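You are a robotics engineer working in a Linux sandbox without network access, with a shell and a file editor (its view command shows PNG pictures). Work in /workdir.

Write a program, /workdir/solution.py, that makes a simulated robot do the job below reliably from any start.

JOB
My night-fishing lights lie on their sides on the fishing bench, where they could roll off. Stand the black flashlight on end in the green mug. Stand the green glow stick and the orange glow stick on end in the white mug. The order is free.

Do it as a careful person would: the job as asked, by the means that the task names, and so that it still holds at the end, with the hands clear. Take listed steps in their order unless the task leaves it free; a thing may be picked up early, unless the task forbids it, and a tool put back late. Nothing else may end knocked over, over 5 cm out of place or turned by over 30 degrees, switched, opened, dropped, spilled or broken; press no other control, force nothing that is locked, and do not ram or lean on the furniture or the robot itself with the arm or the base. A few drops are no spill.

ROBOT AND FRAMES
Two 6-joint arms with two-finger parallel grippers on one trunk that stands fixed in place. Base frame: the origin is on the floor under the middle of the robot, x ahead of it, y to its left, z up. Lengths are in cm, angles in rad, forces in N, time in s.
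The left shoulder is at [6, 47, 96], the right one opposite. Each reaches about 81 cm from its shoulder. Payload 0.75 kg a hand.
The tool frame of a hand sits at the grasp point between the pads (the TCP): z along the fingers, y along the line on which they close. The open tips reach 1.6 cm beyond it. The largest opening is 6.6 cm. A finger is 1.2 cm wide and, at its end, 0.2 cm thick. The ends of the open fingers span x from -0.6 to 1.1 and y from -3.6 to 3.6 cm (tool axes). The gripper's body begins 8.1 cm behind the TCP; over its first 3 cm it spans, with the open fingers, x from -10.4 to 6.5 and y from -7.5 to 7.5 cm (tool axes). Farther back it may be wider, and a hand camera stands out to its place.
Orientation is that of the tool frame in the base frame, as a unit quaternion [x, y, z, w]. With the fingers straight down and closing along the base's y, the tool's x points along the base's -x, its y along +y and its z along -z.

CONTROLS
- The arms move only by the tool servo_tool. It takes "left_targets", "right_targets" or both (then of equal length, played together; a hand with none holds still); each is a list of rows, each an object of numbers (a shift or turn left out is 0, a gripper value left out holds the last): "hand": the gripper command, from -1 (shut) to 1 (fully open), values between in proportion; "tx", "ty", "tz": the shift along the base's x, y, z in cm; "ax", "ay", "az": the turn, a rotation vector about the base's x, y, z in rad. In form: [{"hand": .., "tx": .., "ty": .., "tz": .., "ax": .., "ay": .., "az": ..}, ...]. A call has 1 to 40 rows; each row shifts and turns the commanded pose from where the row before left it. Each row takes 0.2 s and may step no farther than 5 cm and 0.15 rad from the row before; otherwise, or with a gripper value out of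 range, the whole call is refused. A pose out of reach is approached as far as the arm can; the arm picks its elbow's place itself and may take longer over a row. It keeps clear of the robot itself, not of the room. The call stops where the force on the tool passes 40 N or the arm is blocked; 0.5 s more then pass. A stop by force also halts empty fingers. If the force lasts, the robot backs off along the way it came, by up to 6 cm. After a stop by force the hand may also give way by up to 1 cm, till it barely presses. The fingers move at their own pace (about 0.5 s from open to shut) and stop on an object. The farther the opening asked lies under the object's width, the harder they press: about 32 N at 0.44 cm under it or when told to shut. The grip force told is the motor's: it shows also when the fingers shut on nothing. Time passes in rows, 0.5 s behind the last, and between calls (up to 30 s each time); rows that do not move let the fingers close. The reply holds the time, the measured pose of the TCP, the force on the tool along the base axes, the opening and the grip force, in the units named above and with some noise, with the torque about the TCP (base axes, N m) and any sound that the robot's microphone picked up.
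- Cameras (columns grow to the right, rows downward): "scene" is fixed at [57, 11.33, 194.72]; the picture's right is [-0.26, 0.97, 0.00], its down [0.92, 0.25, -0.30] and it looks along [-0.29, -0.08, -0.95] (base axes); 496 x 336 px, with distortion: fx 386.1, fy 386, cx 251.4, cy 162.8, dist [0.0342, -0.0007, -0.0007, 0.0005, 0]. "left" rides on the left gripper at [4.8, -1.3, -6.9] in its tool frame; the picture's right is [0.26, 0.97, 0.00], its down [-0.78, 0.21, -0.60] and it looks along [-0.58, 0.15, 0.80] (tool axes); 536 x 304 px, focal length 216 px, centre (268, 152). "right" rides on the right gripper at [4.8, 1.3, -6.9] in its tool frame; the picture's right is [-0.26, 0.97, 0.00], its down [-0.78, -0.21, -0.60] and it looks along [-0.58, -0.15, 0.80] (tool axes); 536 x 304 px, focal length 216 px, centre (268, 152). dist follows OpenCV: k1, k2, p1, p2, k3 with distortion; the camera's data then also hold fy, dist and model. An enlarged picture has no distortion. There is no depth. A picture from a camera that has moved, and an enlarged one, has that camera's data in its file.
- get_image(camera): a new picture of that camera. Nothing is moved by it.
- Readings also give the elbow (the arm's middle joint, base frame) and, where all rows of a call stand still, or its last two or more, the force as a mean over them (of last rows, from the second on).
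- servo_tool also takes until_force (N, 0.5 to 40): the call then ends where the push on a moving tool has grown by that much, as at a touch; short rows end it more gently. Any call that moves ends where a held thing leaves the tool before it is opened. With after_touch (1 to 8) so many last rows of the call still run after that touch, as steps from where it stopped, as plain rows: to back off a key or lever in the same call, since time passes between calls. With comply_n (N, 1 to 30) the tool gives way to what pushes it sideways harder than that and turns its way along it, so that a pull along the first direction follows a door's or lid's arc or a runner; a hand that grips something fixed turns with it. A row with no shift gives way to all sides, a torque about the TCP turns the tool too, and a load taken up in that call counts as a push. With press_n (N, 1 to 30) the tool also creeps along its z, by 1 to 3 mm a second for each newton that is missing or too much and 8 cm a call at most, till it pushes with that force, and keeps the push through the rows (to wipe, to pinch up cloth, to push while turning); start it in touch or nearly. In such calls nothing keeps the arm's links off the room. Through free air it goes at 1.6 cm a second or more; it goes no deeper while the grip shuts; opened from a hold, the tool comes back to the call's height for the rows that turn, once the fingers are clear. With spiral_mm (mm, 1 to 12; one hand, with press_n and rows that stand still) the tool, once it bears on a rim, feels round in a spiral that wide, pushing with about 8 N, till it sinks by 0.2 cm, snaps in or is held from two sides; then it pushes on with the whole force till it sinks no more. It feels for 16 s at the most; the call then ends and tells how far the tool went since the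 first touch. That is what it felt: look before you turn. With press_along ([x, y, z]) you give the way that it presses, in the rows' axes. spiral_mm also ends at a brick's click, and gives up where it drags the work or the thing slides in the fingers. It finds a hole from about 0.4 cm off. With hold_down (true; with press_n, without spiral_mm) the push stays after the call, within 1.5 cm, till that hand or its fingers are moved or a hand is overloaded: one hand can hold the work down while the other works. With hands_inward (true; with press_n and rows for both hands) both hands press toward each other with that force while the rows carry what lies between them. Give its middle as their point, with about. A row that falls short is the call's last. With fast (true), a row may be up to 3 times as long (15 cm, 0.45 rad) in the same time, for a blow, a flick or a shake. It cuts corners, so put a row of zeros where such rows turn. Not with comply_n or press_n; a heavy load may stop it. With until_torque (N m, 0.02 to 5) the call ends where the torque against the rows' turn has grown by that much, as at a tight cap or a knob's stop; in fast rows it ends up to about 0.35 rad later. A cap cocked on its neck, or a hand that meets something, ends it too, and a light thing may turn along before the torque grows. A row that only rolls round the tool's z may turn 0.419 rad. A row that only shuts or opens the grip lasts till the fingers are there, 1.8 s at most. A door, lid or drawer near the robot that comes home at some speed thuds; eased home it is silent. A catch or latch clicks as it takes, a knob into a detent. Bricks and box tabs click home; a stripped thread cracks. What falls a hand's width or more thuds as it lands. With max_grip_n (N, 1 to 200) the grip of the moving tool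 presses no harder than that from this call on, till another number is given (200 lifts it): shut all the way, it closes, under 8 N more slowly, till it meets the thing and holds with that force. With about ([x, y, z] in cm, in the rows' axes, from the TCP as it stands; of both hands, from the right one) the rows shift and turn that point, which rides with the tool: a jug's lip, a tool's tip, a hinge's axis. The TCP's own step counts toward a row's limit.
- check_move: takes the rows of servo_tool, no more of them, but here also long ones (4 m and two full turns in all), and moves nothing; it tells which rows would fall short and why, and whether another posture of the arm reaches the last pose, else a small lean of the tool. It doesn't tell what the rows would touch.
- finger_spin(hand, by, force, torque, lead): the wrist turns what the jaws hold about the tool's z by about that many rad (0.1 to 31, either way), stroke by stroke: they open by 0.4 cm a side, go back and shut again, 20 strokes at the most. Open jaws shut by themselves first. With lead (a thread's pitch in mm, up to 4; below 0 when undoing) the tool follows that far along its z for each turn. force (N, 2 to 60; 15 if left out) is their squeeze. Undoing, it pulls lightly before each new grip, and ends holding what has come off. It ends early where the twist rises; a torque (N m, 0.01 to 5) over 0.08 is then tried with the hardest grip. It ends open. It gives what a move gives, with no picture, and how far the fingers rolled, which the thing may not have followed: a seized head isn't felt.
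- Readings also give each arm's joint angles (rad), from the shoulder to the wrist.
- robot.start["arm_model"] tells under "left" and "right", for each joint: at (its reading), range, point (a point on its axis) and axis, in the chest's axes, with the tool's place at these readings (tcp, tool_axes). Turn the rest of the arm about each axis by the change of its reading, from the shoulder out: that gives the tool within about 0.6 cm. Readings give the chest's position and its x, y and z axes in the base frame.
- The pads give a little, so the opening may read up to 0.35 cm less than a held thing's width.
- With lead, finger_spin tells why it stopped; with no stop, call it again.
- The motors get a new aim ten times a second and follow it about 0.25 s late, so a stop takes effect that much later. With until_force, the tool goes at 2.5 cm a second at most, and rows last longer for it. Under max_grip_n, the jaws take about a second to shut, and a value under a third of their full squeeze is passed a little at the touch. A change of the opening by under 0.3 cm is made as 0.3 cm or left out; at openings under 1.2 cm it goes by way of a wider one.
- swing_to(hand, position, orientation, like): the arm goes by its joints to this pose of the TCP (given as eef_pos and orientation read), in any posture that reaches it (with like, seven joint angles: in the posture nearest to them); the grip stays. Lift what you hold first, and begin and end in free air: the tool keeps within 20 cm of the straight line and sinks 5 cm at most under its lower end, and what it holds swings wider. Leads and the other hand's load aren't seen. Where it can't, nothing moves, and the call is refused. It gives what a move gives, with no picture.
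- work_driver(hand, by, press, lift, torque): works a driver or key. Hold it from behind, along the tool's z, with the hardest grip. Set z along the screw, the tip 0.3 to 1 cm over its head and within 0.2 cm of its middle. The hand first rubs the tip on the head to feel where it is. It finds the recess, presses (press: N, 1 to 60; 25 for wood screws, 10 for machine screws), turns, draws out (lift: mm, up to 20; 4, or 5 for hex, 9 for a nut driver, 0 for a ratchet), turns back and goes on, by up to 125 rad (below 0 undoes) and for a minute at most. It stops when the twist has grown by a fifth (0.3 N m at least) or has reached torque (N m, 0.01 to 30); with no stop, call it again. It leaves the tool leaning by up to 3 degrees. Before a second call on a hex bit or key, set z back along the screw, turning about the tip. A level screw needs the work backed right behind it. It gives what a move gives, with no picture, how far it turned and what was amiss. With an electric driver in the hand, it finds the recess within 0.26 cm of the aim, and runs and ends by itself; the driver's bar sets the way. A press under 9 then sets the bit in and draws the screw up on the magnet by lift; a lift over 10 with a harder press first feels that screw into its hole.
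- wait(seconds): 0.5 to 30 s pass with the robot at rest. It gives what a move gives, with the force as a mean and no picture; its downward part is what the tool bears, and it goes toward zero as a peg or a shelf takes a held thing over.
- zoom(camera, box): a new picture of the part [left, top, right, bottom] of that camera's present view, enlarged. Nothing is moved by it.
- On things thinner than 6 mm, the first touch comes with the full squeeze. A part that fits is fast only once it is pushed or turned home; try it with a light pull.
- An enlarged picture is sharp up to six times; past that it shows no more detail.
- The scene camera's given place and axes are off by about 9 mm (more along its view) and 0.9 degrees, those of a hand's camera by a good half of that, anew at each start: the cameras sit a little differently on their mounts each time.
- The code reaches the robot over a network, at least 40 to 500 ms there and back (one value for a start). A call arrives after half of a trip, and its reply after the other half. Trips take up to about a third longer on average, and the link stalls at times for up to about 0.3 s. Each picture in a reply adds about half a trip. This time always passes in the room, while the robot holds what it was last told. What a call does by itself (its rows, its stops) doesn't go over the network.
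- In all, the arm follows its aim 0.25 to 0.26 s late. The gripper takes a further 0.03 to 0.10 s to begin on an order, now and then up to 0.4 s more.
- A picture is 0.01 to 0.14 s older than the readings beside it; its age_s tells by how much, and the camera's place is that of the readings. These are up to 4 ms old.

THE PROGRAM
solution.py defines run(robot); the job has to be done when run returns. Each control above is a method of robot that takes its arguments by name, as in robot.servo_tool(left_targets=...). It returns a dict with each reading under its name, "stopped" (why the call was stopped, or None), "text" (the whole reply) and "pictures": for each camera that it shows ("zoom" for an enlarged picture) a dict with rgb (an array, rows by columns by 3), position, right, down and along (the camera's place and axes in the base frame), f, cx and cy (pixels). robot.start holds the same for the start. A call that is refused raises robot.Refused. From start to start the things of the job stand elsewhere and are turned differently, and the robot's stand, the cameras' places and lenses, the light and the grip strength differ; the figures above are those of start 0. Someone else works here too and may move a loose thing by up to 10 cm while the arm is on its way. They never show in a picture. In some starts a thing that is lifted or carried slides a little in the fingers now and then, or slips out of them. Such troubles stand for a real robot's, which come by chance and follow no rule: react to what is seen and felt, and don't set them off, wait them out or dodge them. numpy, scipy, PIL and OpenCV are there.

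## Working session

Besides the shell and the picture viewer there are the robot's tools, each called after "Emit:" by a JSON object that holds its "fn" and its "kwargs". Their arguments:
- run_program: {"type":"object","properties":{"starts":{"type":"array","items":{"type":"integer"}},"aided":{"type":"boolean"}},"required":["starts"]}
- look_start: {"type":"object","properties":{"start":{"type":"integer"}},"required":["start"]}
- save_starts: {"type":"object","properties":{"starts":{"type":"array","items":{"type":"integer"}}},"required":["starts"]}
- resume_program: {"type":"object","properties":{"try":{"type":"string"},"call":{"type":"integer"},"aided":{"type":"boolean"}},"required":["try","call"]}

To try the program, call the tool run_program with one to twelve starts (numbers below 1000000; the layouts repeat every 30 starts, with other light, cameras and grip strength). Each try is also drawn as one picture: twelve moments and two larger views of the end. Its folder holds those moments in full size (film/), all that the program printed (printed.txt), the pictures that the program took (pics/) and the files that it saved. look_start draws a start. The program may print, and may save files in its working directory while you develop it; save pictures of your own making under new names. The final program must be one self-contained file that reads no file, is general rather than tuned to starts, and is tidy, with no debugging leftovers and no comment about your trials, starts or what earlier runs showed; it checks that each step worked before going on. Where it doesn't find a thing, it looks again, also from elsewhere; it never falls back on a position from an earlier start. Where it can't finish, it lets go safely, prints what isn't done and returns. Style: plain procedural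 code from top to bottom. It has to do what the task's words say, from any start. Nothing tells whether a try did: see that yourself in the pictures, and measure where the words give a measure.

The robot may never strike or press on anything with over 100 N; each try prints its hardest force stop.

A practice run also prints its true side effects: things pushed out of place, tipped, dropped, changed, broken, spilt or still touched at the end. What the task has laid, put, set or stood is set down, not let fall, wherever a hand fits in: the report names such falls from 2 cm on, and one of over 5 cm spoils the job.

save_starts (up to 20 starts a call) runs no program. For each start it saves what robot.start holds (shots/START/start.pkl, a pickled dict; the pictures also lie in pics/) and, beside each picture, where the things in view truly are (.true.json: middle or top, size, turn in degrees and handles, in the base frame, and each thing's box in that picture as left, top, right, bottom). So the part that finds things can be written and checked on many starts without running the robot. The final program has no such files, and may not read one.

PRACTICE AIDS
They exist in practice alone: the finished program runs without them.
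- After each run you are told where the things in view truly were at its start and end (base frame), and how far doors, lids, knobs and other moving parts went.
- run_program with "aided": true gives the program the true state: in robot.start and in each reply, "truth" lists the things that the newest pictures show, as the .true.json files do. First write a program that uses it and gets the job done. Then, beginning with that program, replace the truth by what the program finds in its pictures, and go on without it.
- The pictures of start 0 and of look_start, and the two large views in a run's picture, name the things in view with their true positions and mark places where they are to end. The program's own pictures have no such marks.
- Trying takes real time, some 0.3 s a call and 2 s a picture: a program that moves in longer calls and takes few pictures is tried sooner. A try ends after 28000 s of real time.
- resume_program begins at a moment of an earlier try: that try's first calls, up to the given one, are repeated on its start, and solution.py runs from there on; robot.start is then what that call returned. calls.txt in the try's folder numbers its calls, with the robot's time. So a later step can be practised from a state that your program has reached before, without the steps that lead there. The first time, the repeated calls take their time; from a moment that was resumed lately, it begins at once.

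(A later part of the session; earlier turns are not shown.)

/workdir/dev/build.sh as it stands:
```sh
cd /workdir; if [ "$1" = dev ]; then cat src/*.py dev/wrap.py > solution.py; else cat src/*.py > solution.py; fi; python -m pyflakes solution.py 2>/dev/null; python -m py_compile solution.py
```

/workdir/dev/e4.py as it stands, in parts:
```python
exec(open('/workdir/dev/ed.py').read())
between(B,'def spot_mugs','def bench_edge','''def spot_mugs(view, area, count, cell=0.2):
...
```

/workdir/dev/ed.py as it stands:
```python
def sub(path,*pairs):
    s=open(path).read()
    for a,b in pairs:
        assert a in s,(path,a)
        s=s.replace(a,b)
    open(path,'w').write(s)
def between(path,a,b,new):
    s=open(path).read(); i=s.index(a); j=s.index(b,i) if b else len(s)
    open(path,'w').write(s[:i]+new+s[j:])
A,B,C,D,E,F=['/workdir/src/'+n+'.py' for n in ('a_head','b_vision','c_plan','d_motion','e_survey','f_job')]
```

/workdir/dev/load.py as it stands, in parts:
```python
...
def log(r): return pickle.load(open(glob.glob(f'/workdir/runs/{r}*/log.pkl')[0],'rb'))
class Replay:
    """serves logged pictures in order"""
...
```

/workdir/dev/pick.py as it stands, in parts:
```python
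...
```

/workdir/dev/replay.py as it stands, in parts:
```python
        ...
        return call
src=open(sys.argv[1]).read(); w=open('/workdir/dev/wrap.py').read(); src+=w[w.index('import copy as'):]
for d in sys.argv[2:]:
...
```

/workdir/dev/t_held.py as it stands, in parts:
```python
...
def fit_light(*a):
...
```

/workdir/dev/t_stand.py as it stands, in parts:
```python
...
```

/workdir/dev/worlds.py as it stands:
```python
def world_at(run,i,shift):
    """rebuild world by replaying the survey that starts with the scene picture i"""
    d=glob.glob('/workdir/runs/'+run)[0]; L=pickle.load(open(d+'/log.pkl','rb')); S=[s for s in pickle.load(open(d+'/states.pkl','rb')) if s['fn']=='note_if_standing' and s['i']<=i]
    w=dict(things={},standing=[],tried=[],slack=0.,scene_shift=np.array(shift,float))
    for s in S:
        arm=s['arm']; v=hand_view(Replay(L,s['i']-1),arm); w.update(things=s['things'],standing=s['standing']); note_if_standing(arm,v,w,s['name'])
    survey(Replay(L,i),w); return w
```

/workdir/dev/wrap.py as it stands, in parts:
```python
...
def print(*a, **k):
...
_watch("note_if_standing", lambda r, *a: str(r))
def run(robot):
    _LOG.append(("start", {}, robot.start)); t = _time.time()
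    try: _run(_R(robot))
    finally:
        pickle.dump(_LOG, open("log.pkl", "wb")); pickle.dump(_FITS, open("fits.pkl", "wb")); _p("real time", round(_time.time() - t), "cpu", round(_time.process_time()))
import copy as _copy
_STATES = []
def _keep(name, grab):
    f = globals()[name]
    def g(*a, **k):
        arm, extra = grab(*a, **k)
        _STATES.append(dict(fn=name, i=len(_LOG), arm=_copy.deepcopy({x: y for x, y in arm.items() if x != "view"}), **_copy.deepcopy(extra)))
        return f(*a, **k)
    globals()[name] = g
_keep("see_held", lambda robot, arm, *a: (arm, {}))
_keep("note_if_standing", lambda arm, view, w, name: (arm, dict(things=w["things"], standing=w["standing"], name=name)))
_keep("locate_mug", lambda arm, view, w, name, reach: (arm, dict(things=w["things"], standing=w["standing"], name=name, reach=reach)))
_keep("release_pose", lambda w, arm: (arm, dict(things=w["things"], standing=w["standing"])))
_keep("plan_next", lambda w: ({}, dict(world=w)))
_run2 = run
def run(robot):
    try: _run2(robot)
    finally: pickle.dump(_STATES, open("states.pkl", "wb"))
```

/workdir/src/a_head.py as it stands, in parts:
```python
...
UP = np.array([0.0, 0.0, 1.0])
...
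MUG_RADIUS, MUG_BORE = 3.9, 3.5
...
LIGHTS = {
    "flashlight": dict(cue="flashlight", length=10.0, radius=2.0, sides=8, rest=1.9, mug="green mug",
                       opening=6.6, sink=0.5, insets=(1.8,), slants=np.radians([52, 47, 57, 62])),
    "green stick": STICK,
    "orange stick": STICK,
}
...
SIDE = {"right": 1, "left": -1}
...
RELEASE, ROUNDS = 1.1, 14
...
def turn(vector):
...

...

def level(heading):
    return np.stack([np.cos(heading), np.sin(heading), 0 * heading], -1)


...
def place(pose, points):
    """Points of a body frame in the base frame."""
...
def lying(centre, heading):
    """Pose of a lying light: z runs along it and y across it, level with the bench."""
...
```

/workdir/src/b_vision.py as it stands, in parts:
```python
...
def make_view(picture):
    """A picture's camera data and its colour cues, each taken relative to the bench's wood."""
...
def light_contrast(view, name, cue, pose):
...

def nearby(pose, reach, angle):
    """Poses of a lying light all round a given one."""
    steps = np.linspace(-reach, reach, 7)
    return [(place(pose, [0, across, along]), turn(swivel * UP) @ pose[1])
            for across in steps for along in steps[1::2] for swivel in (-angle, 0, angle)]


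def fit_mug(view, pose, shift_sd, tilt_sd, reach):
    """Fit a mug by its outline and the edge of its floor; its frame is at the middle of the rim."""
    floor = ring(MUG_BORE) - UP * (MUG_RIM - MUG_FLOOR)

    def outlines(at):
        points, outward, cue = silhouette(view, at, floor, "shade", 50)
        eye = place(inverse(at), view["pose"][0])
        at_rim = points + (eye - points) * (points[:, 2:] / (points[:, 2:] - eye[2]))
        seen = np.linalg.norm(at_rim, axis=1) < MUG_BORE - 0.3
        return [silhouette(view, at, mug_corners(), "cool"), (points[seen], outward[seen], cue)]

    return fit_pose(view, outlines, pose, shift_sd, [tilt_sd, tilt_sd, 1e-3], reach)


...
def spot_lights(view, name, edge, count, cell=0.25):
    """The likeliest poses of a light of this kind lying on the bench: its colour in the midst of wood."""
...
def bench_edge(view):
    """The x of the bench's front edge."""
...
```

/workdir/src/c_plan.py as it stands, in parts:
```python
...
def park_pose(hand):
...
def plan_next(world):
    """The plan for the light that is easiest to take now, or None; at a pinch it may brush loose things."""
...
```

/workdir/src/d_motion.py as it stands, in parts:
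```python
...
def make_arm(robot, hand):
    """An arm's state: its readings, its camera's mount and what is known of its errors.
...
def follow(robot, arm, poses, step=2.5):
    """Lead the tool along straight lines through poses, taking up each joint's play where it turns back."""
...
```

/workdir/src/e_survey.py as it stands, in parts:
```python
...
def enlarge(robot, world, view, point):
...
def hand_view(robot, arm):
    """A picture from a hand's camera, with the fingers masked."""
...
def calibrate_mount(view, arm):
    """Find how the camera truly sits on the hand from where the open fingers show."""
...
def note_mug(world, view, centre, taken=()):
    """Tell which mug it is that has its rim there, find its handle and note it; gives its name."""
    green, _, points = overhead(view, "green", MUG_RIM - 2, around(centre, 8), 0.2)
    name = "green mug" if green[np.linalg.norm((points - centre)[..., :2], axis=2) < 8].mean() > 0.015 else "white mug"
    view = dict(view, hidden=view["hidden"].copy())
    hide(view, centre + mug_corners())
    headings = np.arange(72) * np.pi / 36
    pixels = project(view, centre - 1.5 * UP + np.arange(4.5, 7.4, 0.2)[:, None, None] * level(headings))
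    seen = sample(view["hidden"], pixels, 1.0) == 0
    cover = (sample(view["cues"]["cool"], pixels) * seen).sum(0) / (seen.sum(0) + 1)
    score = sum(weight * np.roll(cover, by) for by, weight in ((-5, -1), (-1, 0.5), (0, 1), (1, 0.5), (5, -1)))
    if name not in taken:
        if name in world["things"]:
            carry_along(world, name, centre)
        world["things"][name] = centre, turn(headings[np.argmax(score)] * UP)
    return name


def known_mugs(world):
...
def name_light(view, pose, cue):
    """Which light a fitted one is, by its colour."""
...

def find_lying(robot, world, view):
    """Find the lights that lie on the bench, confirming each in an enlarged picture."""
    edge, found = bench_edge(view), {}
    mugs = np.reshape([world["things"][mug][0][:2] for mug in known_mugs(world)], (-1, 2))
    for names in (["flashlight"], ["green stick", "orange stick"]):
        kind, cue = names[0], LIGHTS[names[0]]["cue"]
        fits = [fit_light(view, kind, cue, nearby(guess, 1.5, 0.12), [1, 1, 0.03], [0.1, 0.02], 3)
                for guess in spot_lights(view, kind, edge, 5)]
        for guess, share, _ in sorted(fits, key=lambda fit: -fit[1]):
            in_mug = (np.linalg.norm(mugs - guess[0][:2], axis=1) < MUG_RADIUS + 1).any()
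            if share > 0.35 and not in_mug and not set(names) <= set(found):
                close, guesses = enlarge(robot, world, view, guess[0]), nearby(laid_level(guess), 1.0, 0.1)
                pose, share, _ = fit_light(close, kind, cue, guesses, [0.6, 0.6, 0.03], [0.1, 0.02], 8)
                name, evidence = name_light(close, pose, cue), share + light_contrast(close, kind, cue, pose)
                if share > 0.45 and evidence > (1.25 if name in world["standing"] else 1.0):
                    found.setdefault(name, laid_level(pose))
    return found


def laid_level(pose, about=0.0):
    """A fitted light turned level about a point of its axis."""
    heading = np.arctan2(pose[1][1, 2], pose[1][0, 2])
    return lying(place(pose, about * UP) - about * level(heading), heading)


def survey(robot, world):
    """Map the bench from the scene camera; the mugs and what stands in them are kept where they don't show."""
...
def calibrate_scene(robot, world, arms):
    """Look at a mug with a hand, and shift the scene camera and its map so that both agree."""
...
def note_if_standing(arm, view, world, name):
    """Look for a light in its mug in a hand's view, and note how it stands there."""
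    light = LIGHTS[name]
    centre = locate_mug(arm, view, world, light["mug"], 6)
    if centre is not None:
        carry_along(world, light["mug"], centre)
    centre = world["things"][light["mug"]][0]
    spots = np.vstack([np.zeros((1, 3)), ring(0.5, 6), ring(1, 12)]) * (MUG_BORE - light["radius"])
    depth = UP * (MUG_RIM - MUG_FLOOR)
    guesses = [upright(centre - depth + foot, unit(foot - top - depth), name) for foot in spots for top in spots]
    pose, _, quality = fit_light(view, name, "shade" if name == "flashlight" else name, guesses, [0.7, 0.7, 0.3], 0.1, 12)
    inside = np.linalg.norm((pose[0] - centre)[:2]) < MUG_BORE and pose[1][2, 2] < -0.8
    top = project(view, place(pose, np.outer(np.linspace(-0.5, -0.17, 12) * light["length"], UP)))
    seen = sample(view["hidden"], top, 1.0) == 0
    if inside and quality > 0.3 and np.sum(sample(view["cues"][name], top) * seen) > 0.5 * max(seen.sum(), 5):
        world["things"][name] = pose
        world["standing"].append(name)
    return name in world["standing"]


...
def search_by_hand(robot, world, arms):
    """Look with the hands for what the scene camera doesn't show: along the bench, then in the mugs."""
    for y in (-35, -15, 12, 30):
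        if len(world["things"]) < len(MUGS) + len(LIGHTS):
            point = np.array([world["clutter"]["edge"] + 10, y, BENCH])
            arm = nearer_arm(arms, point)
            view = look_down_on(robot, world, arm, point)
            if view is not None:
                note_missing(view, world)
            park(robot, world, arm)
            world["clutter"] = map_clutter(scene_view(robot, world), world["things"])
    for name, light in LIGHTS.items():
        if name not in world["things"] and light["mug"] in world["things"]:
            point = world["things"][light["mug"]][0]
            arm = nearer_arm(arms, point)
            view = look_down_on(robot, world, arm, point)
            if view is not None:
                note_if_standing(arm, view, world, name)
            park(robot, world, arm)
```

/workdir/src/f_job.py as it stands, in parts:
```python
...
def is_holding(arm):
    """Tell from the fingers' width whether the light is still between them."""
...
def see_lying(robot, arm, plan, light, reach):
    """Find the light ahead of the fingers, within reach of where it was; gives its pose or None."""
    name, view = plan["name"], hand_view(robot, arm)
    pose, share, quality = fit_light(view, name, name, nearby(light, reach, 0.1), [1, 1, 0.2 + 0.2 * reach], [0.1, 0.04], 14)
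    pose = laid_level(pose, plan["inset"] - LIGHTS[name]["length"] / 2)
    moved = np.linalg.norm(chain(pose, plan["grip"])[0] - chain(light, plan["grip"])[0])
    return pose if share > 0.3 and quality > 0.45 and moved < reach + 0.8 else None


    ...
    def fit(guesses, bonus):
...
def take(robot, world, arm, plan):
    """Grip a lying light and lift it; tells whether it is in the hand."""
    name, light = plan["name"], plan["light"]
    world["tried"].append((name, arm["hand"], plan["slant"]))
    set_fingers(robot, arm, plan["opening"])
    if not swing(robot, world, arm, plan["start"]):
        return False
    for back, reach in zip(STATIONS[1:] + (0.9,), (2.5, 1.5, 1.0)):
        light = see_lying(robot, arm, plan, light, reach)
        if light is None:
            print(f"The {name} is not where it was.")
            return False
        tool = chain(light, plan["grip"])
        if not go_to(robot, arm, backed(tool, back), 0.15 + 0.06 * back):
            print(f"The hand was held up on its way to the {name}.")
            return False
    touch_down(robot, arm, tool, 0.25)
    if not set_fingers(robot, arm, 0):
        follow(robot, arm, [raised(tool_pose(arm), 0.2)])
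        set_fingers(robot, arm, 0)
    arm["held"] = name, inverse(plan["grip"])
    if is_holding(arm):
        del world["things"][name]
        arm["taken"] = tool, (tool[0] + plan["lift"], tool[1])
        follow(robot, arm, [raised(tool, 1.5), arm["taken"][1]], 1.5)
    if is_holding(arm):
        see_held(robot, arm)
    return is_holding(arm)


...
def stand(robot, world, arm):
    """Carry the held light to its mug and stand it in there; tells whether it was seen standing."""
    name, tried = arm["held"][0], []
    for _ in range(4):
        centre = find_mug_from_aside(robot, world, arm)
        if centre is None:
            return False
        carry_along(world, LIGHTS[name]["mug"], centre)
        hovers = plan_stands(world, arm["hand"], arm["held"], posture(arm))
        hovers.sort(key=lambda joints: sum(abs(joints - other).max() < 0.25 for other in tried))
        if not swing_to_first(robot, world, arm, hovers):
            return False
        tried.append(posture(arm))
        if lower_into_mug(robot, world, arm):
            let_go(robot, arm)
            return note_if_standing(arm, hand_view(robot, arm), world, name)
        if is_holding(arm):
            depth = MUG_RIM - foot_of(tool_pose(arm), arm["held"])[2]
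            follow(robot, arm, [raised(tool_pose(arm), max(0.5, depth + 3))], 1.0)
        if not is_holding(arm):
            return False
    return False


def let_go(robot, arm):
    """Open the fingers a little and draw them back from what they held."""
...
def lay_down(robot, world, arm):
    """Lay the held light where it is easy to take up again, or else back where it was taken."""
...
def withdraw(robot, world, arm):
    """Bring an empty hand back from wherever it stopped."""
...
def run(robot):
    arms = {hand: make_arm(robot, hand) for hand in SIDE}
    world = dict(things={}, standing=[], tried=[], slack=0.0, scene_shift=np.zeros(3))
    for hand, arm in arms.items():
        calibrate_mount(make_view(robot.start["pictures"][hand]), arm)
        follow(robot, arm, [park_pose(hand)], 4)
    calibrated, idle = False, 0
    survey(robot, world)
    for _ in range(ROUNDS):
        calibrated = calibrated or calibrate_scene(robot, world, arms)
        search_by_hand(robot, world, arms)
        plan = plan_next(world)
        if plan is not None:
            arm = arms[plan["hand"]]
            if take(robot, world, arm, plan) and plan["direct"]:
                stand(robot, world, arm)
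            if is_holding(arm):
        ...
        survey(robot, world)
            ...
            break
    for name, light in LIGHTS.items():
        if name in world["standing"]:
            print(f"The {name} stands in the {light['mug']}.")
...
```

View /workdir/dev/v.png

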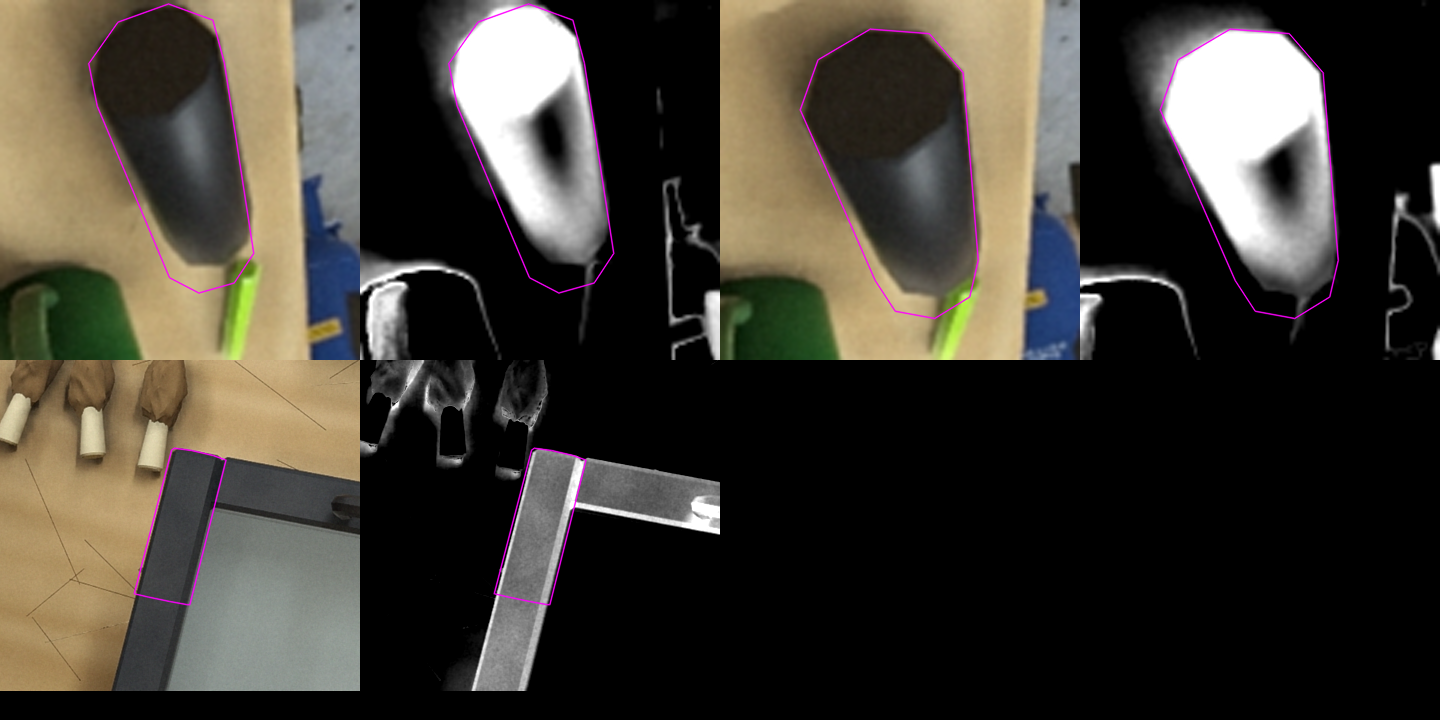

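```bash
cd /workdir && python dev/t_zoom.py; cat > dev/t_lying.py <<'EOF'
"""replay the approach looks with other priors"""
import sys,re; exec(open('/workdir/dev/load.py').read())
def cases():
    out=[]
    for d in sorted(glob.glob('/workdir/runs/01*')):
        L=pickle.load(open(d+'/log.pkl','rb')); rb=Replay(L); arms={h:make_arm(rb,h) for h in SIDE}
        for h in SIDE: calibrate_mount(make_view(L[0][2]['pictures'][h]),arms[h])
        lines=open(d+'/dev.txt').read().split('\n'); prev=None
        for k,l in enumerate(lines):
            if 'survey:' in l: sv=l
            m=re.match(r'\[\d+\] plan_next: (\w+ ?\w*) (left|right) ',l)
            if m:
                name,hand=m.groups(); n=0
                p=np.array(eval(re.search(name+r"': \((\[.*?\])\)",sv).group(1)))
                for l2 in lines[k+1:k+14]:
                    m2=re.match(r'\[(\d+)\] fit_light: '+name+r' \[(.*?)\] z\[(.*?)\] q \[(.*?)\]',l2)
                    if 'touch_down' in l2 or '!!' in l2: break
                    if m2:
                        i=int(m2.group(1)); c,z,q=(np.array(m2.group(j).split(),float) for j in (2,3,4)); arm=dict(arms[hand],width=L[i-1][2][hand+'_width'],mount_fit=1)
                        out.append((d[14:],i,name,arm,L[i],lying(p,np.arctan2(z[1],z[0])),(2.5,1.5,1.0)[n],q)); n+=1; p=c
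    return out
if __name__=='__main__':
    R=[]
    for d,i,name,arm,l,light,reach,q in cases():
        v=hand_view(Replay([l],0),arm); r=[]
        for zs,ts in ((0.2+0.2*reach,[.1,.04]),(0.3+0.3*reach,[.1,.1]),(0.4+0.4*reach,[.15,.15])):
            f=fit_light(v,name,name,nearby(light,reach,.1),[1,1,zs],ts,14); r.append((f[2],*f[0][0],f[0][1][2,2]))
        R.append((d,i,name,np.array(r)))
    for kind in ('flashlight','stick'):
        S=[r for r in R if kind in r[2]]; Q=np.array([r[3][:,0] for r in S]); print(kind,len(S),Q.mean(0),(Q<.7).sum(0))
        for r in S:
            if r[3][:,0].min()<.7: print('  ',r[0],r[1],' | '.join(str(x) for x in r[3]))
EOF
time python dev/t_lying.py
```

```text
80
gr 011_start15:91 q 0.44 in 0.57 out 0.08 wood 0.89 sum 0.93
gr 011_start16:111 q 0.58 in 0.41 out 0.00 wood 0.80 sum 0.99
gr 011_start4:117 q 0.51 in 0.57 out 0.08 wood 0.88 sum 1.01
gr 008_start8:281 q 0.50 in 0.61 out 0.07 wood 0.87 sum 1.04
gr 010_start4:8 q 0.60 in 0.68 out 0.03 wood 0.88 sum 1.25
fl 010_start7:6 q 0.64 in 0.89 out 0.07 wood 0.63 sum 1.46
gr 008_start12:8 q 0.78 in 0.79 out 0.07 wood 0.77 sum 1.50
gr 009_start12:8 q 0.78 in 0.79 out 0.07 wood 0.77 sum 1.50
fl 011_start13:6 q 0.70 in 0.86 out 0.05 wood 0.95 sum 1.52
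fl 008_start2:6 q 0.68 in 0.92 out 0.07 wood 0.57 sum 1.53
gr 010_start11:8 q 0.79 in 0.75 out 0.00 wood 0.96 sum 1.54
gr 010_start7:8 q 0.77 in 0.81 out 0.00 wood 0.96 sum 1.58
gr 010_start6:8 q 0.79 in 0.79 out 0.00 wood 0.73 sum 1.58
fl 009_start27:6 q 0.74 in 0.91 out 0.07 wood 0.72 sum 1.58
16
fl 010_start7:92 q 0.44 in 0.58 out 0.18 wood 0.53 sum 0.85
fl 011_start13:64 q 0.43 in 0.81 out 0.38 wood 0.54 sum 0.86
fl 011_start15:88 q 0.44 in 0.87 out 0.41 wood 0.53 sum 0.90
fl 011_start16:53 q 0.58 in 0.45 out 0.11 wood 0.50 sum 0.91
fl 011_start14:170 q 0.51 in 0.52 out 0.12 wood 0.45 sum 0.92
fl 011_start6:80 q 0.34 in 0.85 out 0.22 wood 0.76 sum 0.98
fl 010_start6:6 q 0.35 in 0.86 out 0.21 wood 0.76 sum 1.00
fl 011_start14:153 q 0.67 in 0.62 out 0.12 wood 0.45 sum 1.17
flashlight 21 [0.74 0.79 0.81] [6 4 3]
   011_start13 14 [  0.45  34.29 -34.37  89.62   0.  ] | [  0.55  34.17 -33.59  88.61  -0.02] | [  0.96  34.03 -33.08  87.72  -0.1 ]
   011_start13 24 [  0.55  33.97 -33.85  89.18   0.  ] | [  1.    34.24 -33.04  87.83  -0.09] | [  1.    34.25 -32.99  87.77  -0.09]
   011_start14 156 [  0.3   62.39 -28.02  89.91   0.  ] | [  0.3   62.39 -28.03  89.93   0.  ] | [  0.29  62.39 -28.05  89.95   0.01]
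   011_start14 165 [  0.31  62.38 -28.04  89.9    0.  ] | [  0.31  62.38 -28.05  89.91   0.01] | [  0.3   62.38 -28.04  89.91  -0.03]
   011_start4 14 [  0.56  39.78 -35.5   90.62   0.  ] | [  0.77  39.66 -34.68  90.8    0.03] | [  0.73  39.7  -34.81  90.8    0.04]
   011_start4 18 [  0.68  39.27 -34.45  90.55   0.03] | [  0.68  39.26 -34.45  90.56   0.03] | [  0.69  39.26 -34.44  90.56   0.03]
stick 36 [0.89 0.93 0.94] [2 2 1]
   011_start14 14 [ 0.48 35.31 26.14 89.72  0.01] | [ 0.66 35.12 26.03 90.72  0.05] | [ 0.76 34.87 25.94 91.21  0.  ]
   011_start16 102 [ 0.01 52.2  26.32 89.07  0.  ] | [ 0.01 52.17 26.31 89.07  0.  ] | [ 0.   52.17 26.28 89.08  0.01]
real	0m19.064s
user	0m19.062s
sys	0m0.188s
```

```bash
cd /workdir && python dev/pick.py 011_start15:91 011_start16:111 011_start4:117 010_start4:8 011_start6:80 010_start7:6
```

```text
(no output)
```

View /workdir/dev/v.png

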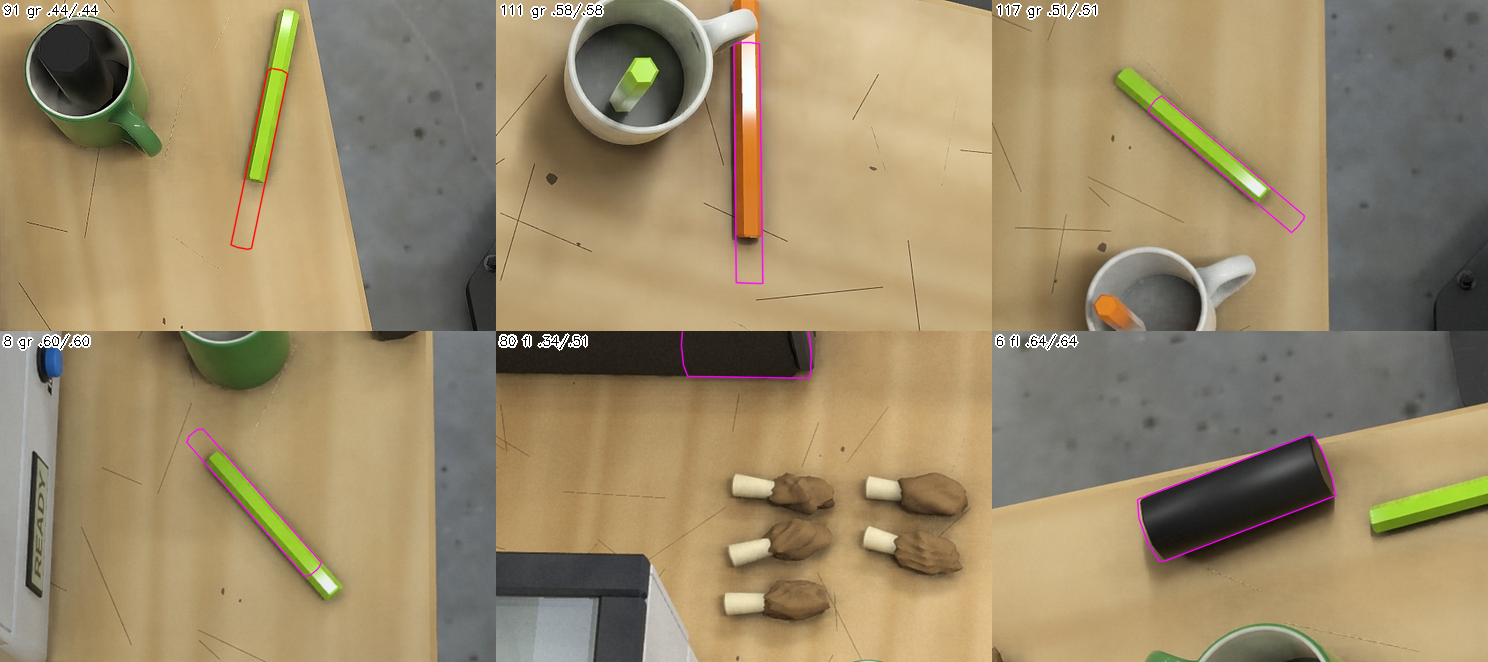

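```bash
cd /workdir && python - <<'EOF'
exec(open('dev/ed.py').read())
between(B,'def nearby(','def fit_mug(','''def nearby(pose, reach, angle):
    """Poses of a lying light all round a given one."""
    steps = np.linspace(-reach, reach, 7)
    return [(place(pose, [0, across, along]), turn(swivel * UP) @ pose[1])
            for across in steps for along in 1.5 * steps for swivel in (-angle, 0, angle)]


''')
between(E,'def find_lying(','def laid_level(','''def find_lying(robot, world, view):
    """Find the lights that lie on the bench, confirming each in an enlarged picture.

    Places in a mug are passed over, and so are those at which a hand has twice found nothing.
    """
    found, best = {}, {name: 1.25 if name in world["placed"] else 1.0 for name in LIGHTS}
    for names in (["flashlight"], ["green stick", "orange stick"]):
        kind, cue = names[0], LIGHTS[names[0]]["cue"]
        fits = [fit_light(view, kind, cue, nearby(guess, 1.5, 0.12), [1, 1, 0.03], [0.1, 0.02], 3)
                for guess in spot_lights(view, kind, bench_edge(view), 5)]
        for guess, share, _ in sorted(fits, key=lambda fit: -fit[1]):
            in_mug = any(apart(guess[0], world["things"][mug][0]) < MUG_RADIUS + 1 for mug in known_mugs(world))
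            vacant = sum(apart(guess[0], spot) < 2 for spot in world["vacant"]) >= 2
            if share > 0.35 and not in_mug and not vacant and min(best[name] for name in names) < 1.4:
                close, guesses = enlarge(robot, world, view, guess[0]), nearby(laid_level(guess), 1.2, 0.1)
                pose, share, _ = fit_light(close, kind, cue, guesses, [0.6, 0.6, 0.03], [0.1, 0.02], 8)
                name, evidence = name_light(close, pose, cue), share + light_contrast(close, kind, cue, pose)
                if share > 0.45 and evidence > best[name]:
                    found[name], best[name] = laid_level(pose), evidence
    return found


''')
sub(A,('def level(heading):','''def apart(first, second):
    """The level distance between two points."""
    return np.linalg.norm((first - second)[..., :2], axis=-1)


def level(heading):'''))
sub(E,('''    """Look with the hands for what the scene camera doesn't show: along the bench, then in the mugs."""
''','''    """Look with the hands for what the scene camera doesn't show: along the bench, then in the mugs.

    A light that was put into its mug is looked for there before it is believed to be elsewhere.
    """
'''),
('''        if name not in world["things"] and light["mug"] in world["things"]:
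''','''        doubtful = name not in world["things"] or name in world["placed"]
        if doubtful and name not in world["standing"] and light["mug"] in world["things"]:
'''),
('green[np.linalg.norm((points - centre)[..., :2], axis=2) < 8]','green[apart(points, centre) < 8]'),
('np.linalg.norm((pose[0] - centre)[:2]) < MUG_BORE','apart(pose[0], centre) < MUG_BORE'))
sub(F,('''    pose, share, quality = fit_light(view, name, name, nearby(light, reach, 0.1), [1, 1, 0.2 + 0.2 * reach], [0.1, 0.04], 14)
''','''    pose, share, quality = fit_light(view, name, name, nearby(light, reach, 0.1), [1, 1, 0.4 + 0.4 * reach], 0.15, 14)
'''),
('''            print(f"The {name} is not where it was.")
''','''            print(f"The {name} is not where it was.")
            world["vacant"].append(plan["light"][0])
'''),
('''            let_go(robot, arm)
            return note_if''','''            let_go(robot, arm)
            world["placed"].append(name)
            return note_if'''))
between(F,'def run(robot):','    for name, light in LIGHTS.items():\n        if name in world["standing"]:','''def run(robot):
    arms = {hand: make_arm(robot, hand) for hand in SIDE}
    world = dict(things={}, placed=[], standing=[], tried=[], vacant=[], slack=0.0, scene_shift=np.zeros(3))
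    for hand, arm in arms.items():
        calibrate_mount(make_view(robot.start["pictures"][hand]), arm)
        follow(robot, arm, [park_pose(hand)], 4)
    calibrated, idle = False, 0
    for _ in range(ROUNDS):
        survey(robot, world)
        calibrated = calibrated or calibrate_scene(robot, world, arms)
        search_by_hand(robot, world, arms)
        plan = plan_next(world)
        idle = 0 if plan else idle + 1
        if len(world["standing"]) == len(LIGHTS) or idle == 3:
            break
        if plan is not None:
            arm = arms[plan["hand"]]
            if take(robot, world, arm, plan) and plan["direct"]:
                stand(robot, world, arm)
            if is_holding(arm):
                lay_down(robot, world, arm)
            withdraw(robot, world, arm)
''')
sub('dev/worlds.py',("tried=[],","tried=[],placed=[],vacant=[],"))
sub('dev/wrap.py',('''_run2 = run''','''_keep("see_lying", lambda robot, arm, plan, light, reach: (arm, dict(plan=plan, light=light, reach=reach)))
_run2 = run'''))
EOF
python dev/t_held.py '011_start13' f 0 45; cp dev/v.png dev/v1.png;  grep -n -B14 -A12 "doesn't show" runs/011_start14/dev.txt | grep -v -E "fit_light|fit_mug:" | cut -c1-160
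```

```text
6
99-[74] see_held: True tip in light [-0.21  0.12 -4.47] slant 60
103-[74] locate_mug: [46.68 15.99 97.46] twist [-0.27 -0.51 -0.34]
104-[75] swing: True [ 43.11  15.26 117.64] q [ 1.08  0.39  1.   -1.11  1.71 -1.66]
106-[76] see_held: True tip in light [-0.27  0.14 -4.5 ] slant 60
107-[76] fit_mug_below: mug [46.34 14.81 97.48] z[-0. -0.  1.] q [0.22 0.87]
108-[78] go_to: True [ 42.6   13.79 110.61] err [-0.06  0.01 -0.19] 0.6 misses [0.28, 0.2]
110-[79] see_held: True tip in light [-0.27  0.14 -4.51] slant 60
111-[79] fit_mug_below: mug [46.44 14.36 97.47] z[-0. -0.  1.] q [0.06 0.38]
112:!! The white mug doesn't show below the green stick.
113-[79] lower_into_mug: False
114-[81] swing: True [ 40.84  17.3  122.63] q [ 1.11  0.26  1.02 -1.12  1.71 -1.78]
116-[82] see_held: True tip in light [-0.27  0.15 -4.52] slant 60
120-[82] locate_mug: None twist [-0.27 -0.51 -0.34]
121-[83] swing: True [ 35.41  10.56 118.62] q [ 1.22  0.47  0.71 -0.93  1.93 -1.77]
123-[84] see_held: True tip in light [-0.22  0.14 -4.48] slant 60
```

View /workdir/dev/v1.png

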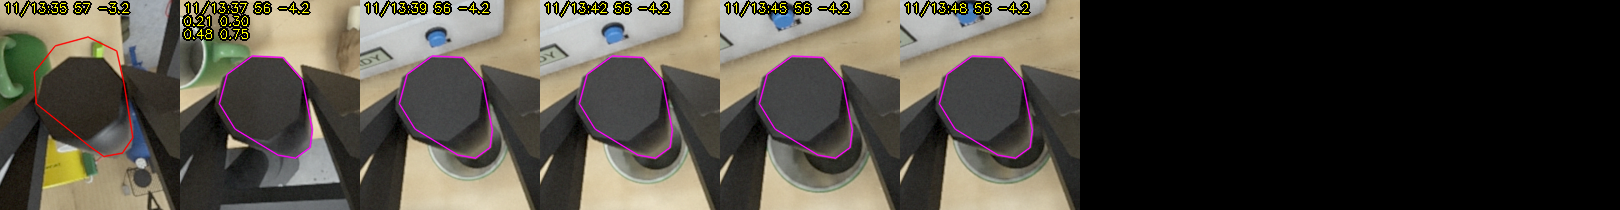

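```bash
cd /workdir && python dev/pick.py 011_start14:74,76,79,82,84,86,89,92,95; sed -n 123,165p runs/011_start14/dev.txt | grep -v -E "fit_light|fit_mug:" | cut -c1-160
```

```text
[84] see_held: True tip in light [-0.22  0.14 -4.48] slant 60
[84] locate_mug: [46.31 15.72 97.57] twist [-0.41 -0.69 -0.51]
[85] swing: True [ 42.37  15.48 117.66] q [ 1.08  0.16  1.34 -1.07  1.38 -1.72]
[86] see_held: True tip in light [-0.22  0.13 -4.46] slant 60
[86] fit_mug_below: mug [46.59 14.92 97.54] z[ 0. -0.  1.] q [0.18 0.79]
[89] go_to: True [ 42.65  14.44 110.61] err [ 0.06 -0.11 -0.12] 0.3 misses [0.53, 0.34, 0.17]
[90] see_held: True tip in light [-0.23  0.14 -4.47] slant 60
[90] fit_mug_below: mug [46.45 14.27 97.55] z[-0. -0.  1.] q [0.15 0.69]
[93] go_to: True [ 42.5   13.79 106.63] err [-0.   -0.07 -0.16] 0.1 misses [0.57, 0.28, 0.17]
[94] see_held: True tip in light [-0.22  0.13 -4.47] slant 60
[94] fit_mug_below: mug [47.12 14.69 97.51] z[0. 0. 1.] q [0.14 0.57]
[97] go_to: True [ 43.17  14.21 106.4 ] err [0.01 0.03 0.11] 0.3 misses [0.53, 0.38, 0.11]
[98] see_held: True tip in light [-0.23  0.13 -4.48] slant 60
[98] fit_mug_below: mug [46.13 14.22 97.52] z[-0. -0.  1.] q [0.06 0.6 ]
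[101] go_to: True [ 43.17  14.21 101.3 ] err [0.13 0.04 0.33] 0.6 misses [0.59, 0.45, 0.36]
[103] touch_down: z-nominal [5.43, 5.91, 1.06, 1.03, 1.03, 1.0, 0.96] Fz [4.9, 7.0, 19.7, 1.8]
[103] lower_into_mug: True
[104] set_fingers: 2.4 -> 2.39 at [ 43.    14.04 101.23] F [-0.3, 2.1, 1.8] play [ 3.38 23.65 10.32  4.06  3.81  4.12]
[106] set_fingers: 6.6 -> 6.6 at [ 38.46  12.74 103.54] F [1.4, 0.3, -8.4] play [ 3.38 23.65 10.32  4.06  3.81  4.12]
[107] locate_mug: [46.76 14.2  98.46] twist [-0.59 -1.56 -0.88]
[107] note_if_standing: True
[108] swing: True [ 30.61  47.37 117.3 ] q [ 0.01 -0.28  1.48 -0.03  1.98  0.05]
[113] survey: {'green mug': ([ 38.88, -16.72,  97.5 ]), 'white mug': ([44.72, 14.77, 97.5 ]), 'orange stick': ([46.05, 14.07, 95.49]), 'green stick': ([45.7 , 1
[113] plan_next: flashlight right direct True slant 47 inset 1.8 y [-0.18  0.98  0.  ] score 3.1
[114] set_fingers: 6.6 -> 6.6 at [ 29.1  -46.98 116.46] F None play [ 4. 16. 10.  4.  4.  4.]
[115] swing: True [ 26.48 -25.26 100.19] q [ 1.29 -0.32  2.3  -0.85  1.15  1.95]
[117] go_to: True [ 31.94 -26.    95.63] err [-0.13 -0.21  0.13] 0.2 misses [0.28]
[119] go_to: True [ 34.74 -26.3   92.75] err [-0.23  0.   -0.04] 0.7 misses [0.24]
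[122] go_to: True [ 36.06 -26.44  91.35] err [ 0.08 -0.03  0.02] 0.3 misses [0.29, 0.08]
[125] touch_down: z-nominal [2.01, 0.79, 0.67, -0.01, -0.37, -0.37] Fz [1.2, 3.2, 11.3, -2.4]
```

View /workdir/dev/v.png

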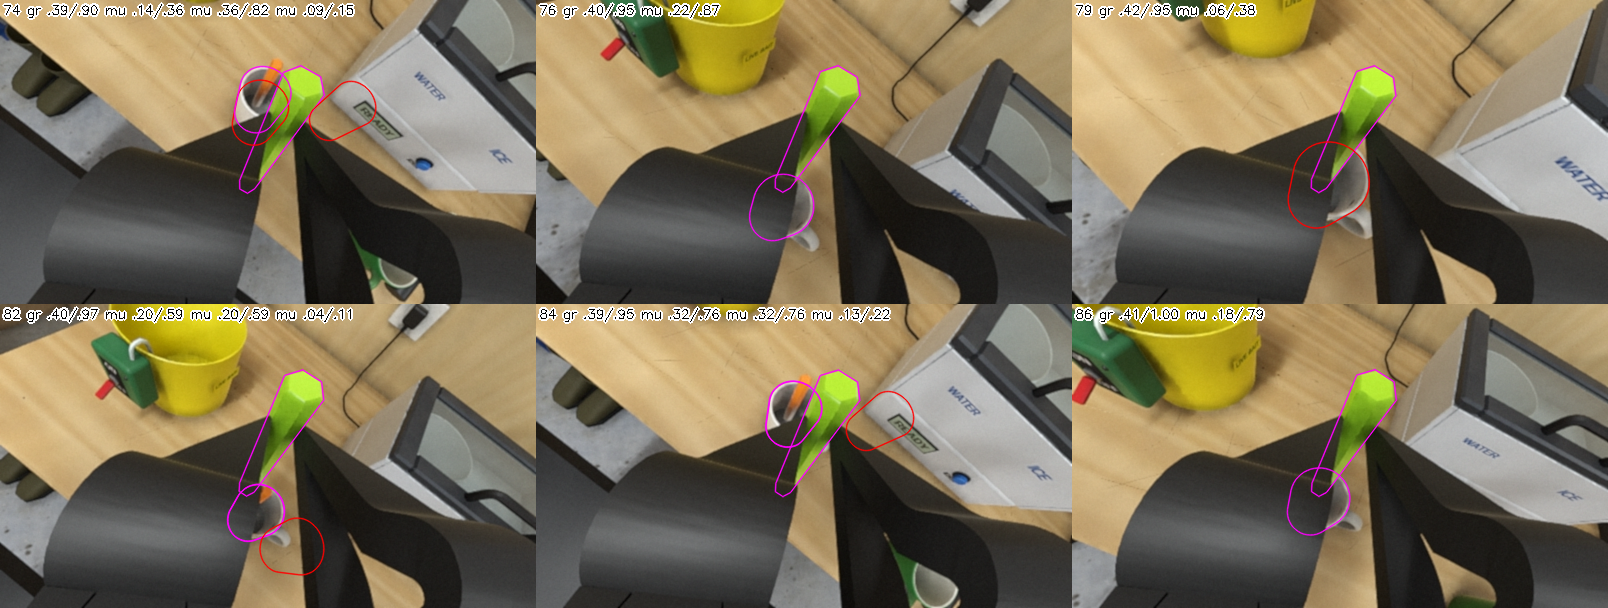

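```bash
cd /workdir && sh dev/build.sh dev; cp solution.py dev/sol_012.py; cat > dev/sum.sh <<'EOF'
# sum.sh RUN: short story of each start
for d in /workdir/runs/$1_start*; do echo "== $(basename $d)"; grep -E "plan_next|!!|real time|Error" $d/dev.txt | grep -v "stands in" | sed -e 's/plan_next: //' -e 's/; the commanded pose.*//' | cut -c1-110; done
EOF
```

```text
(no output)
```

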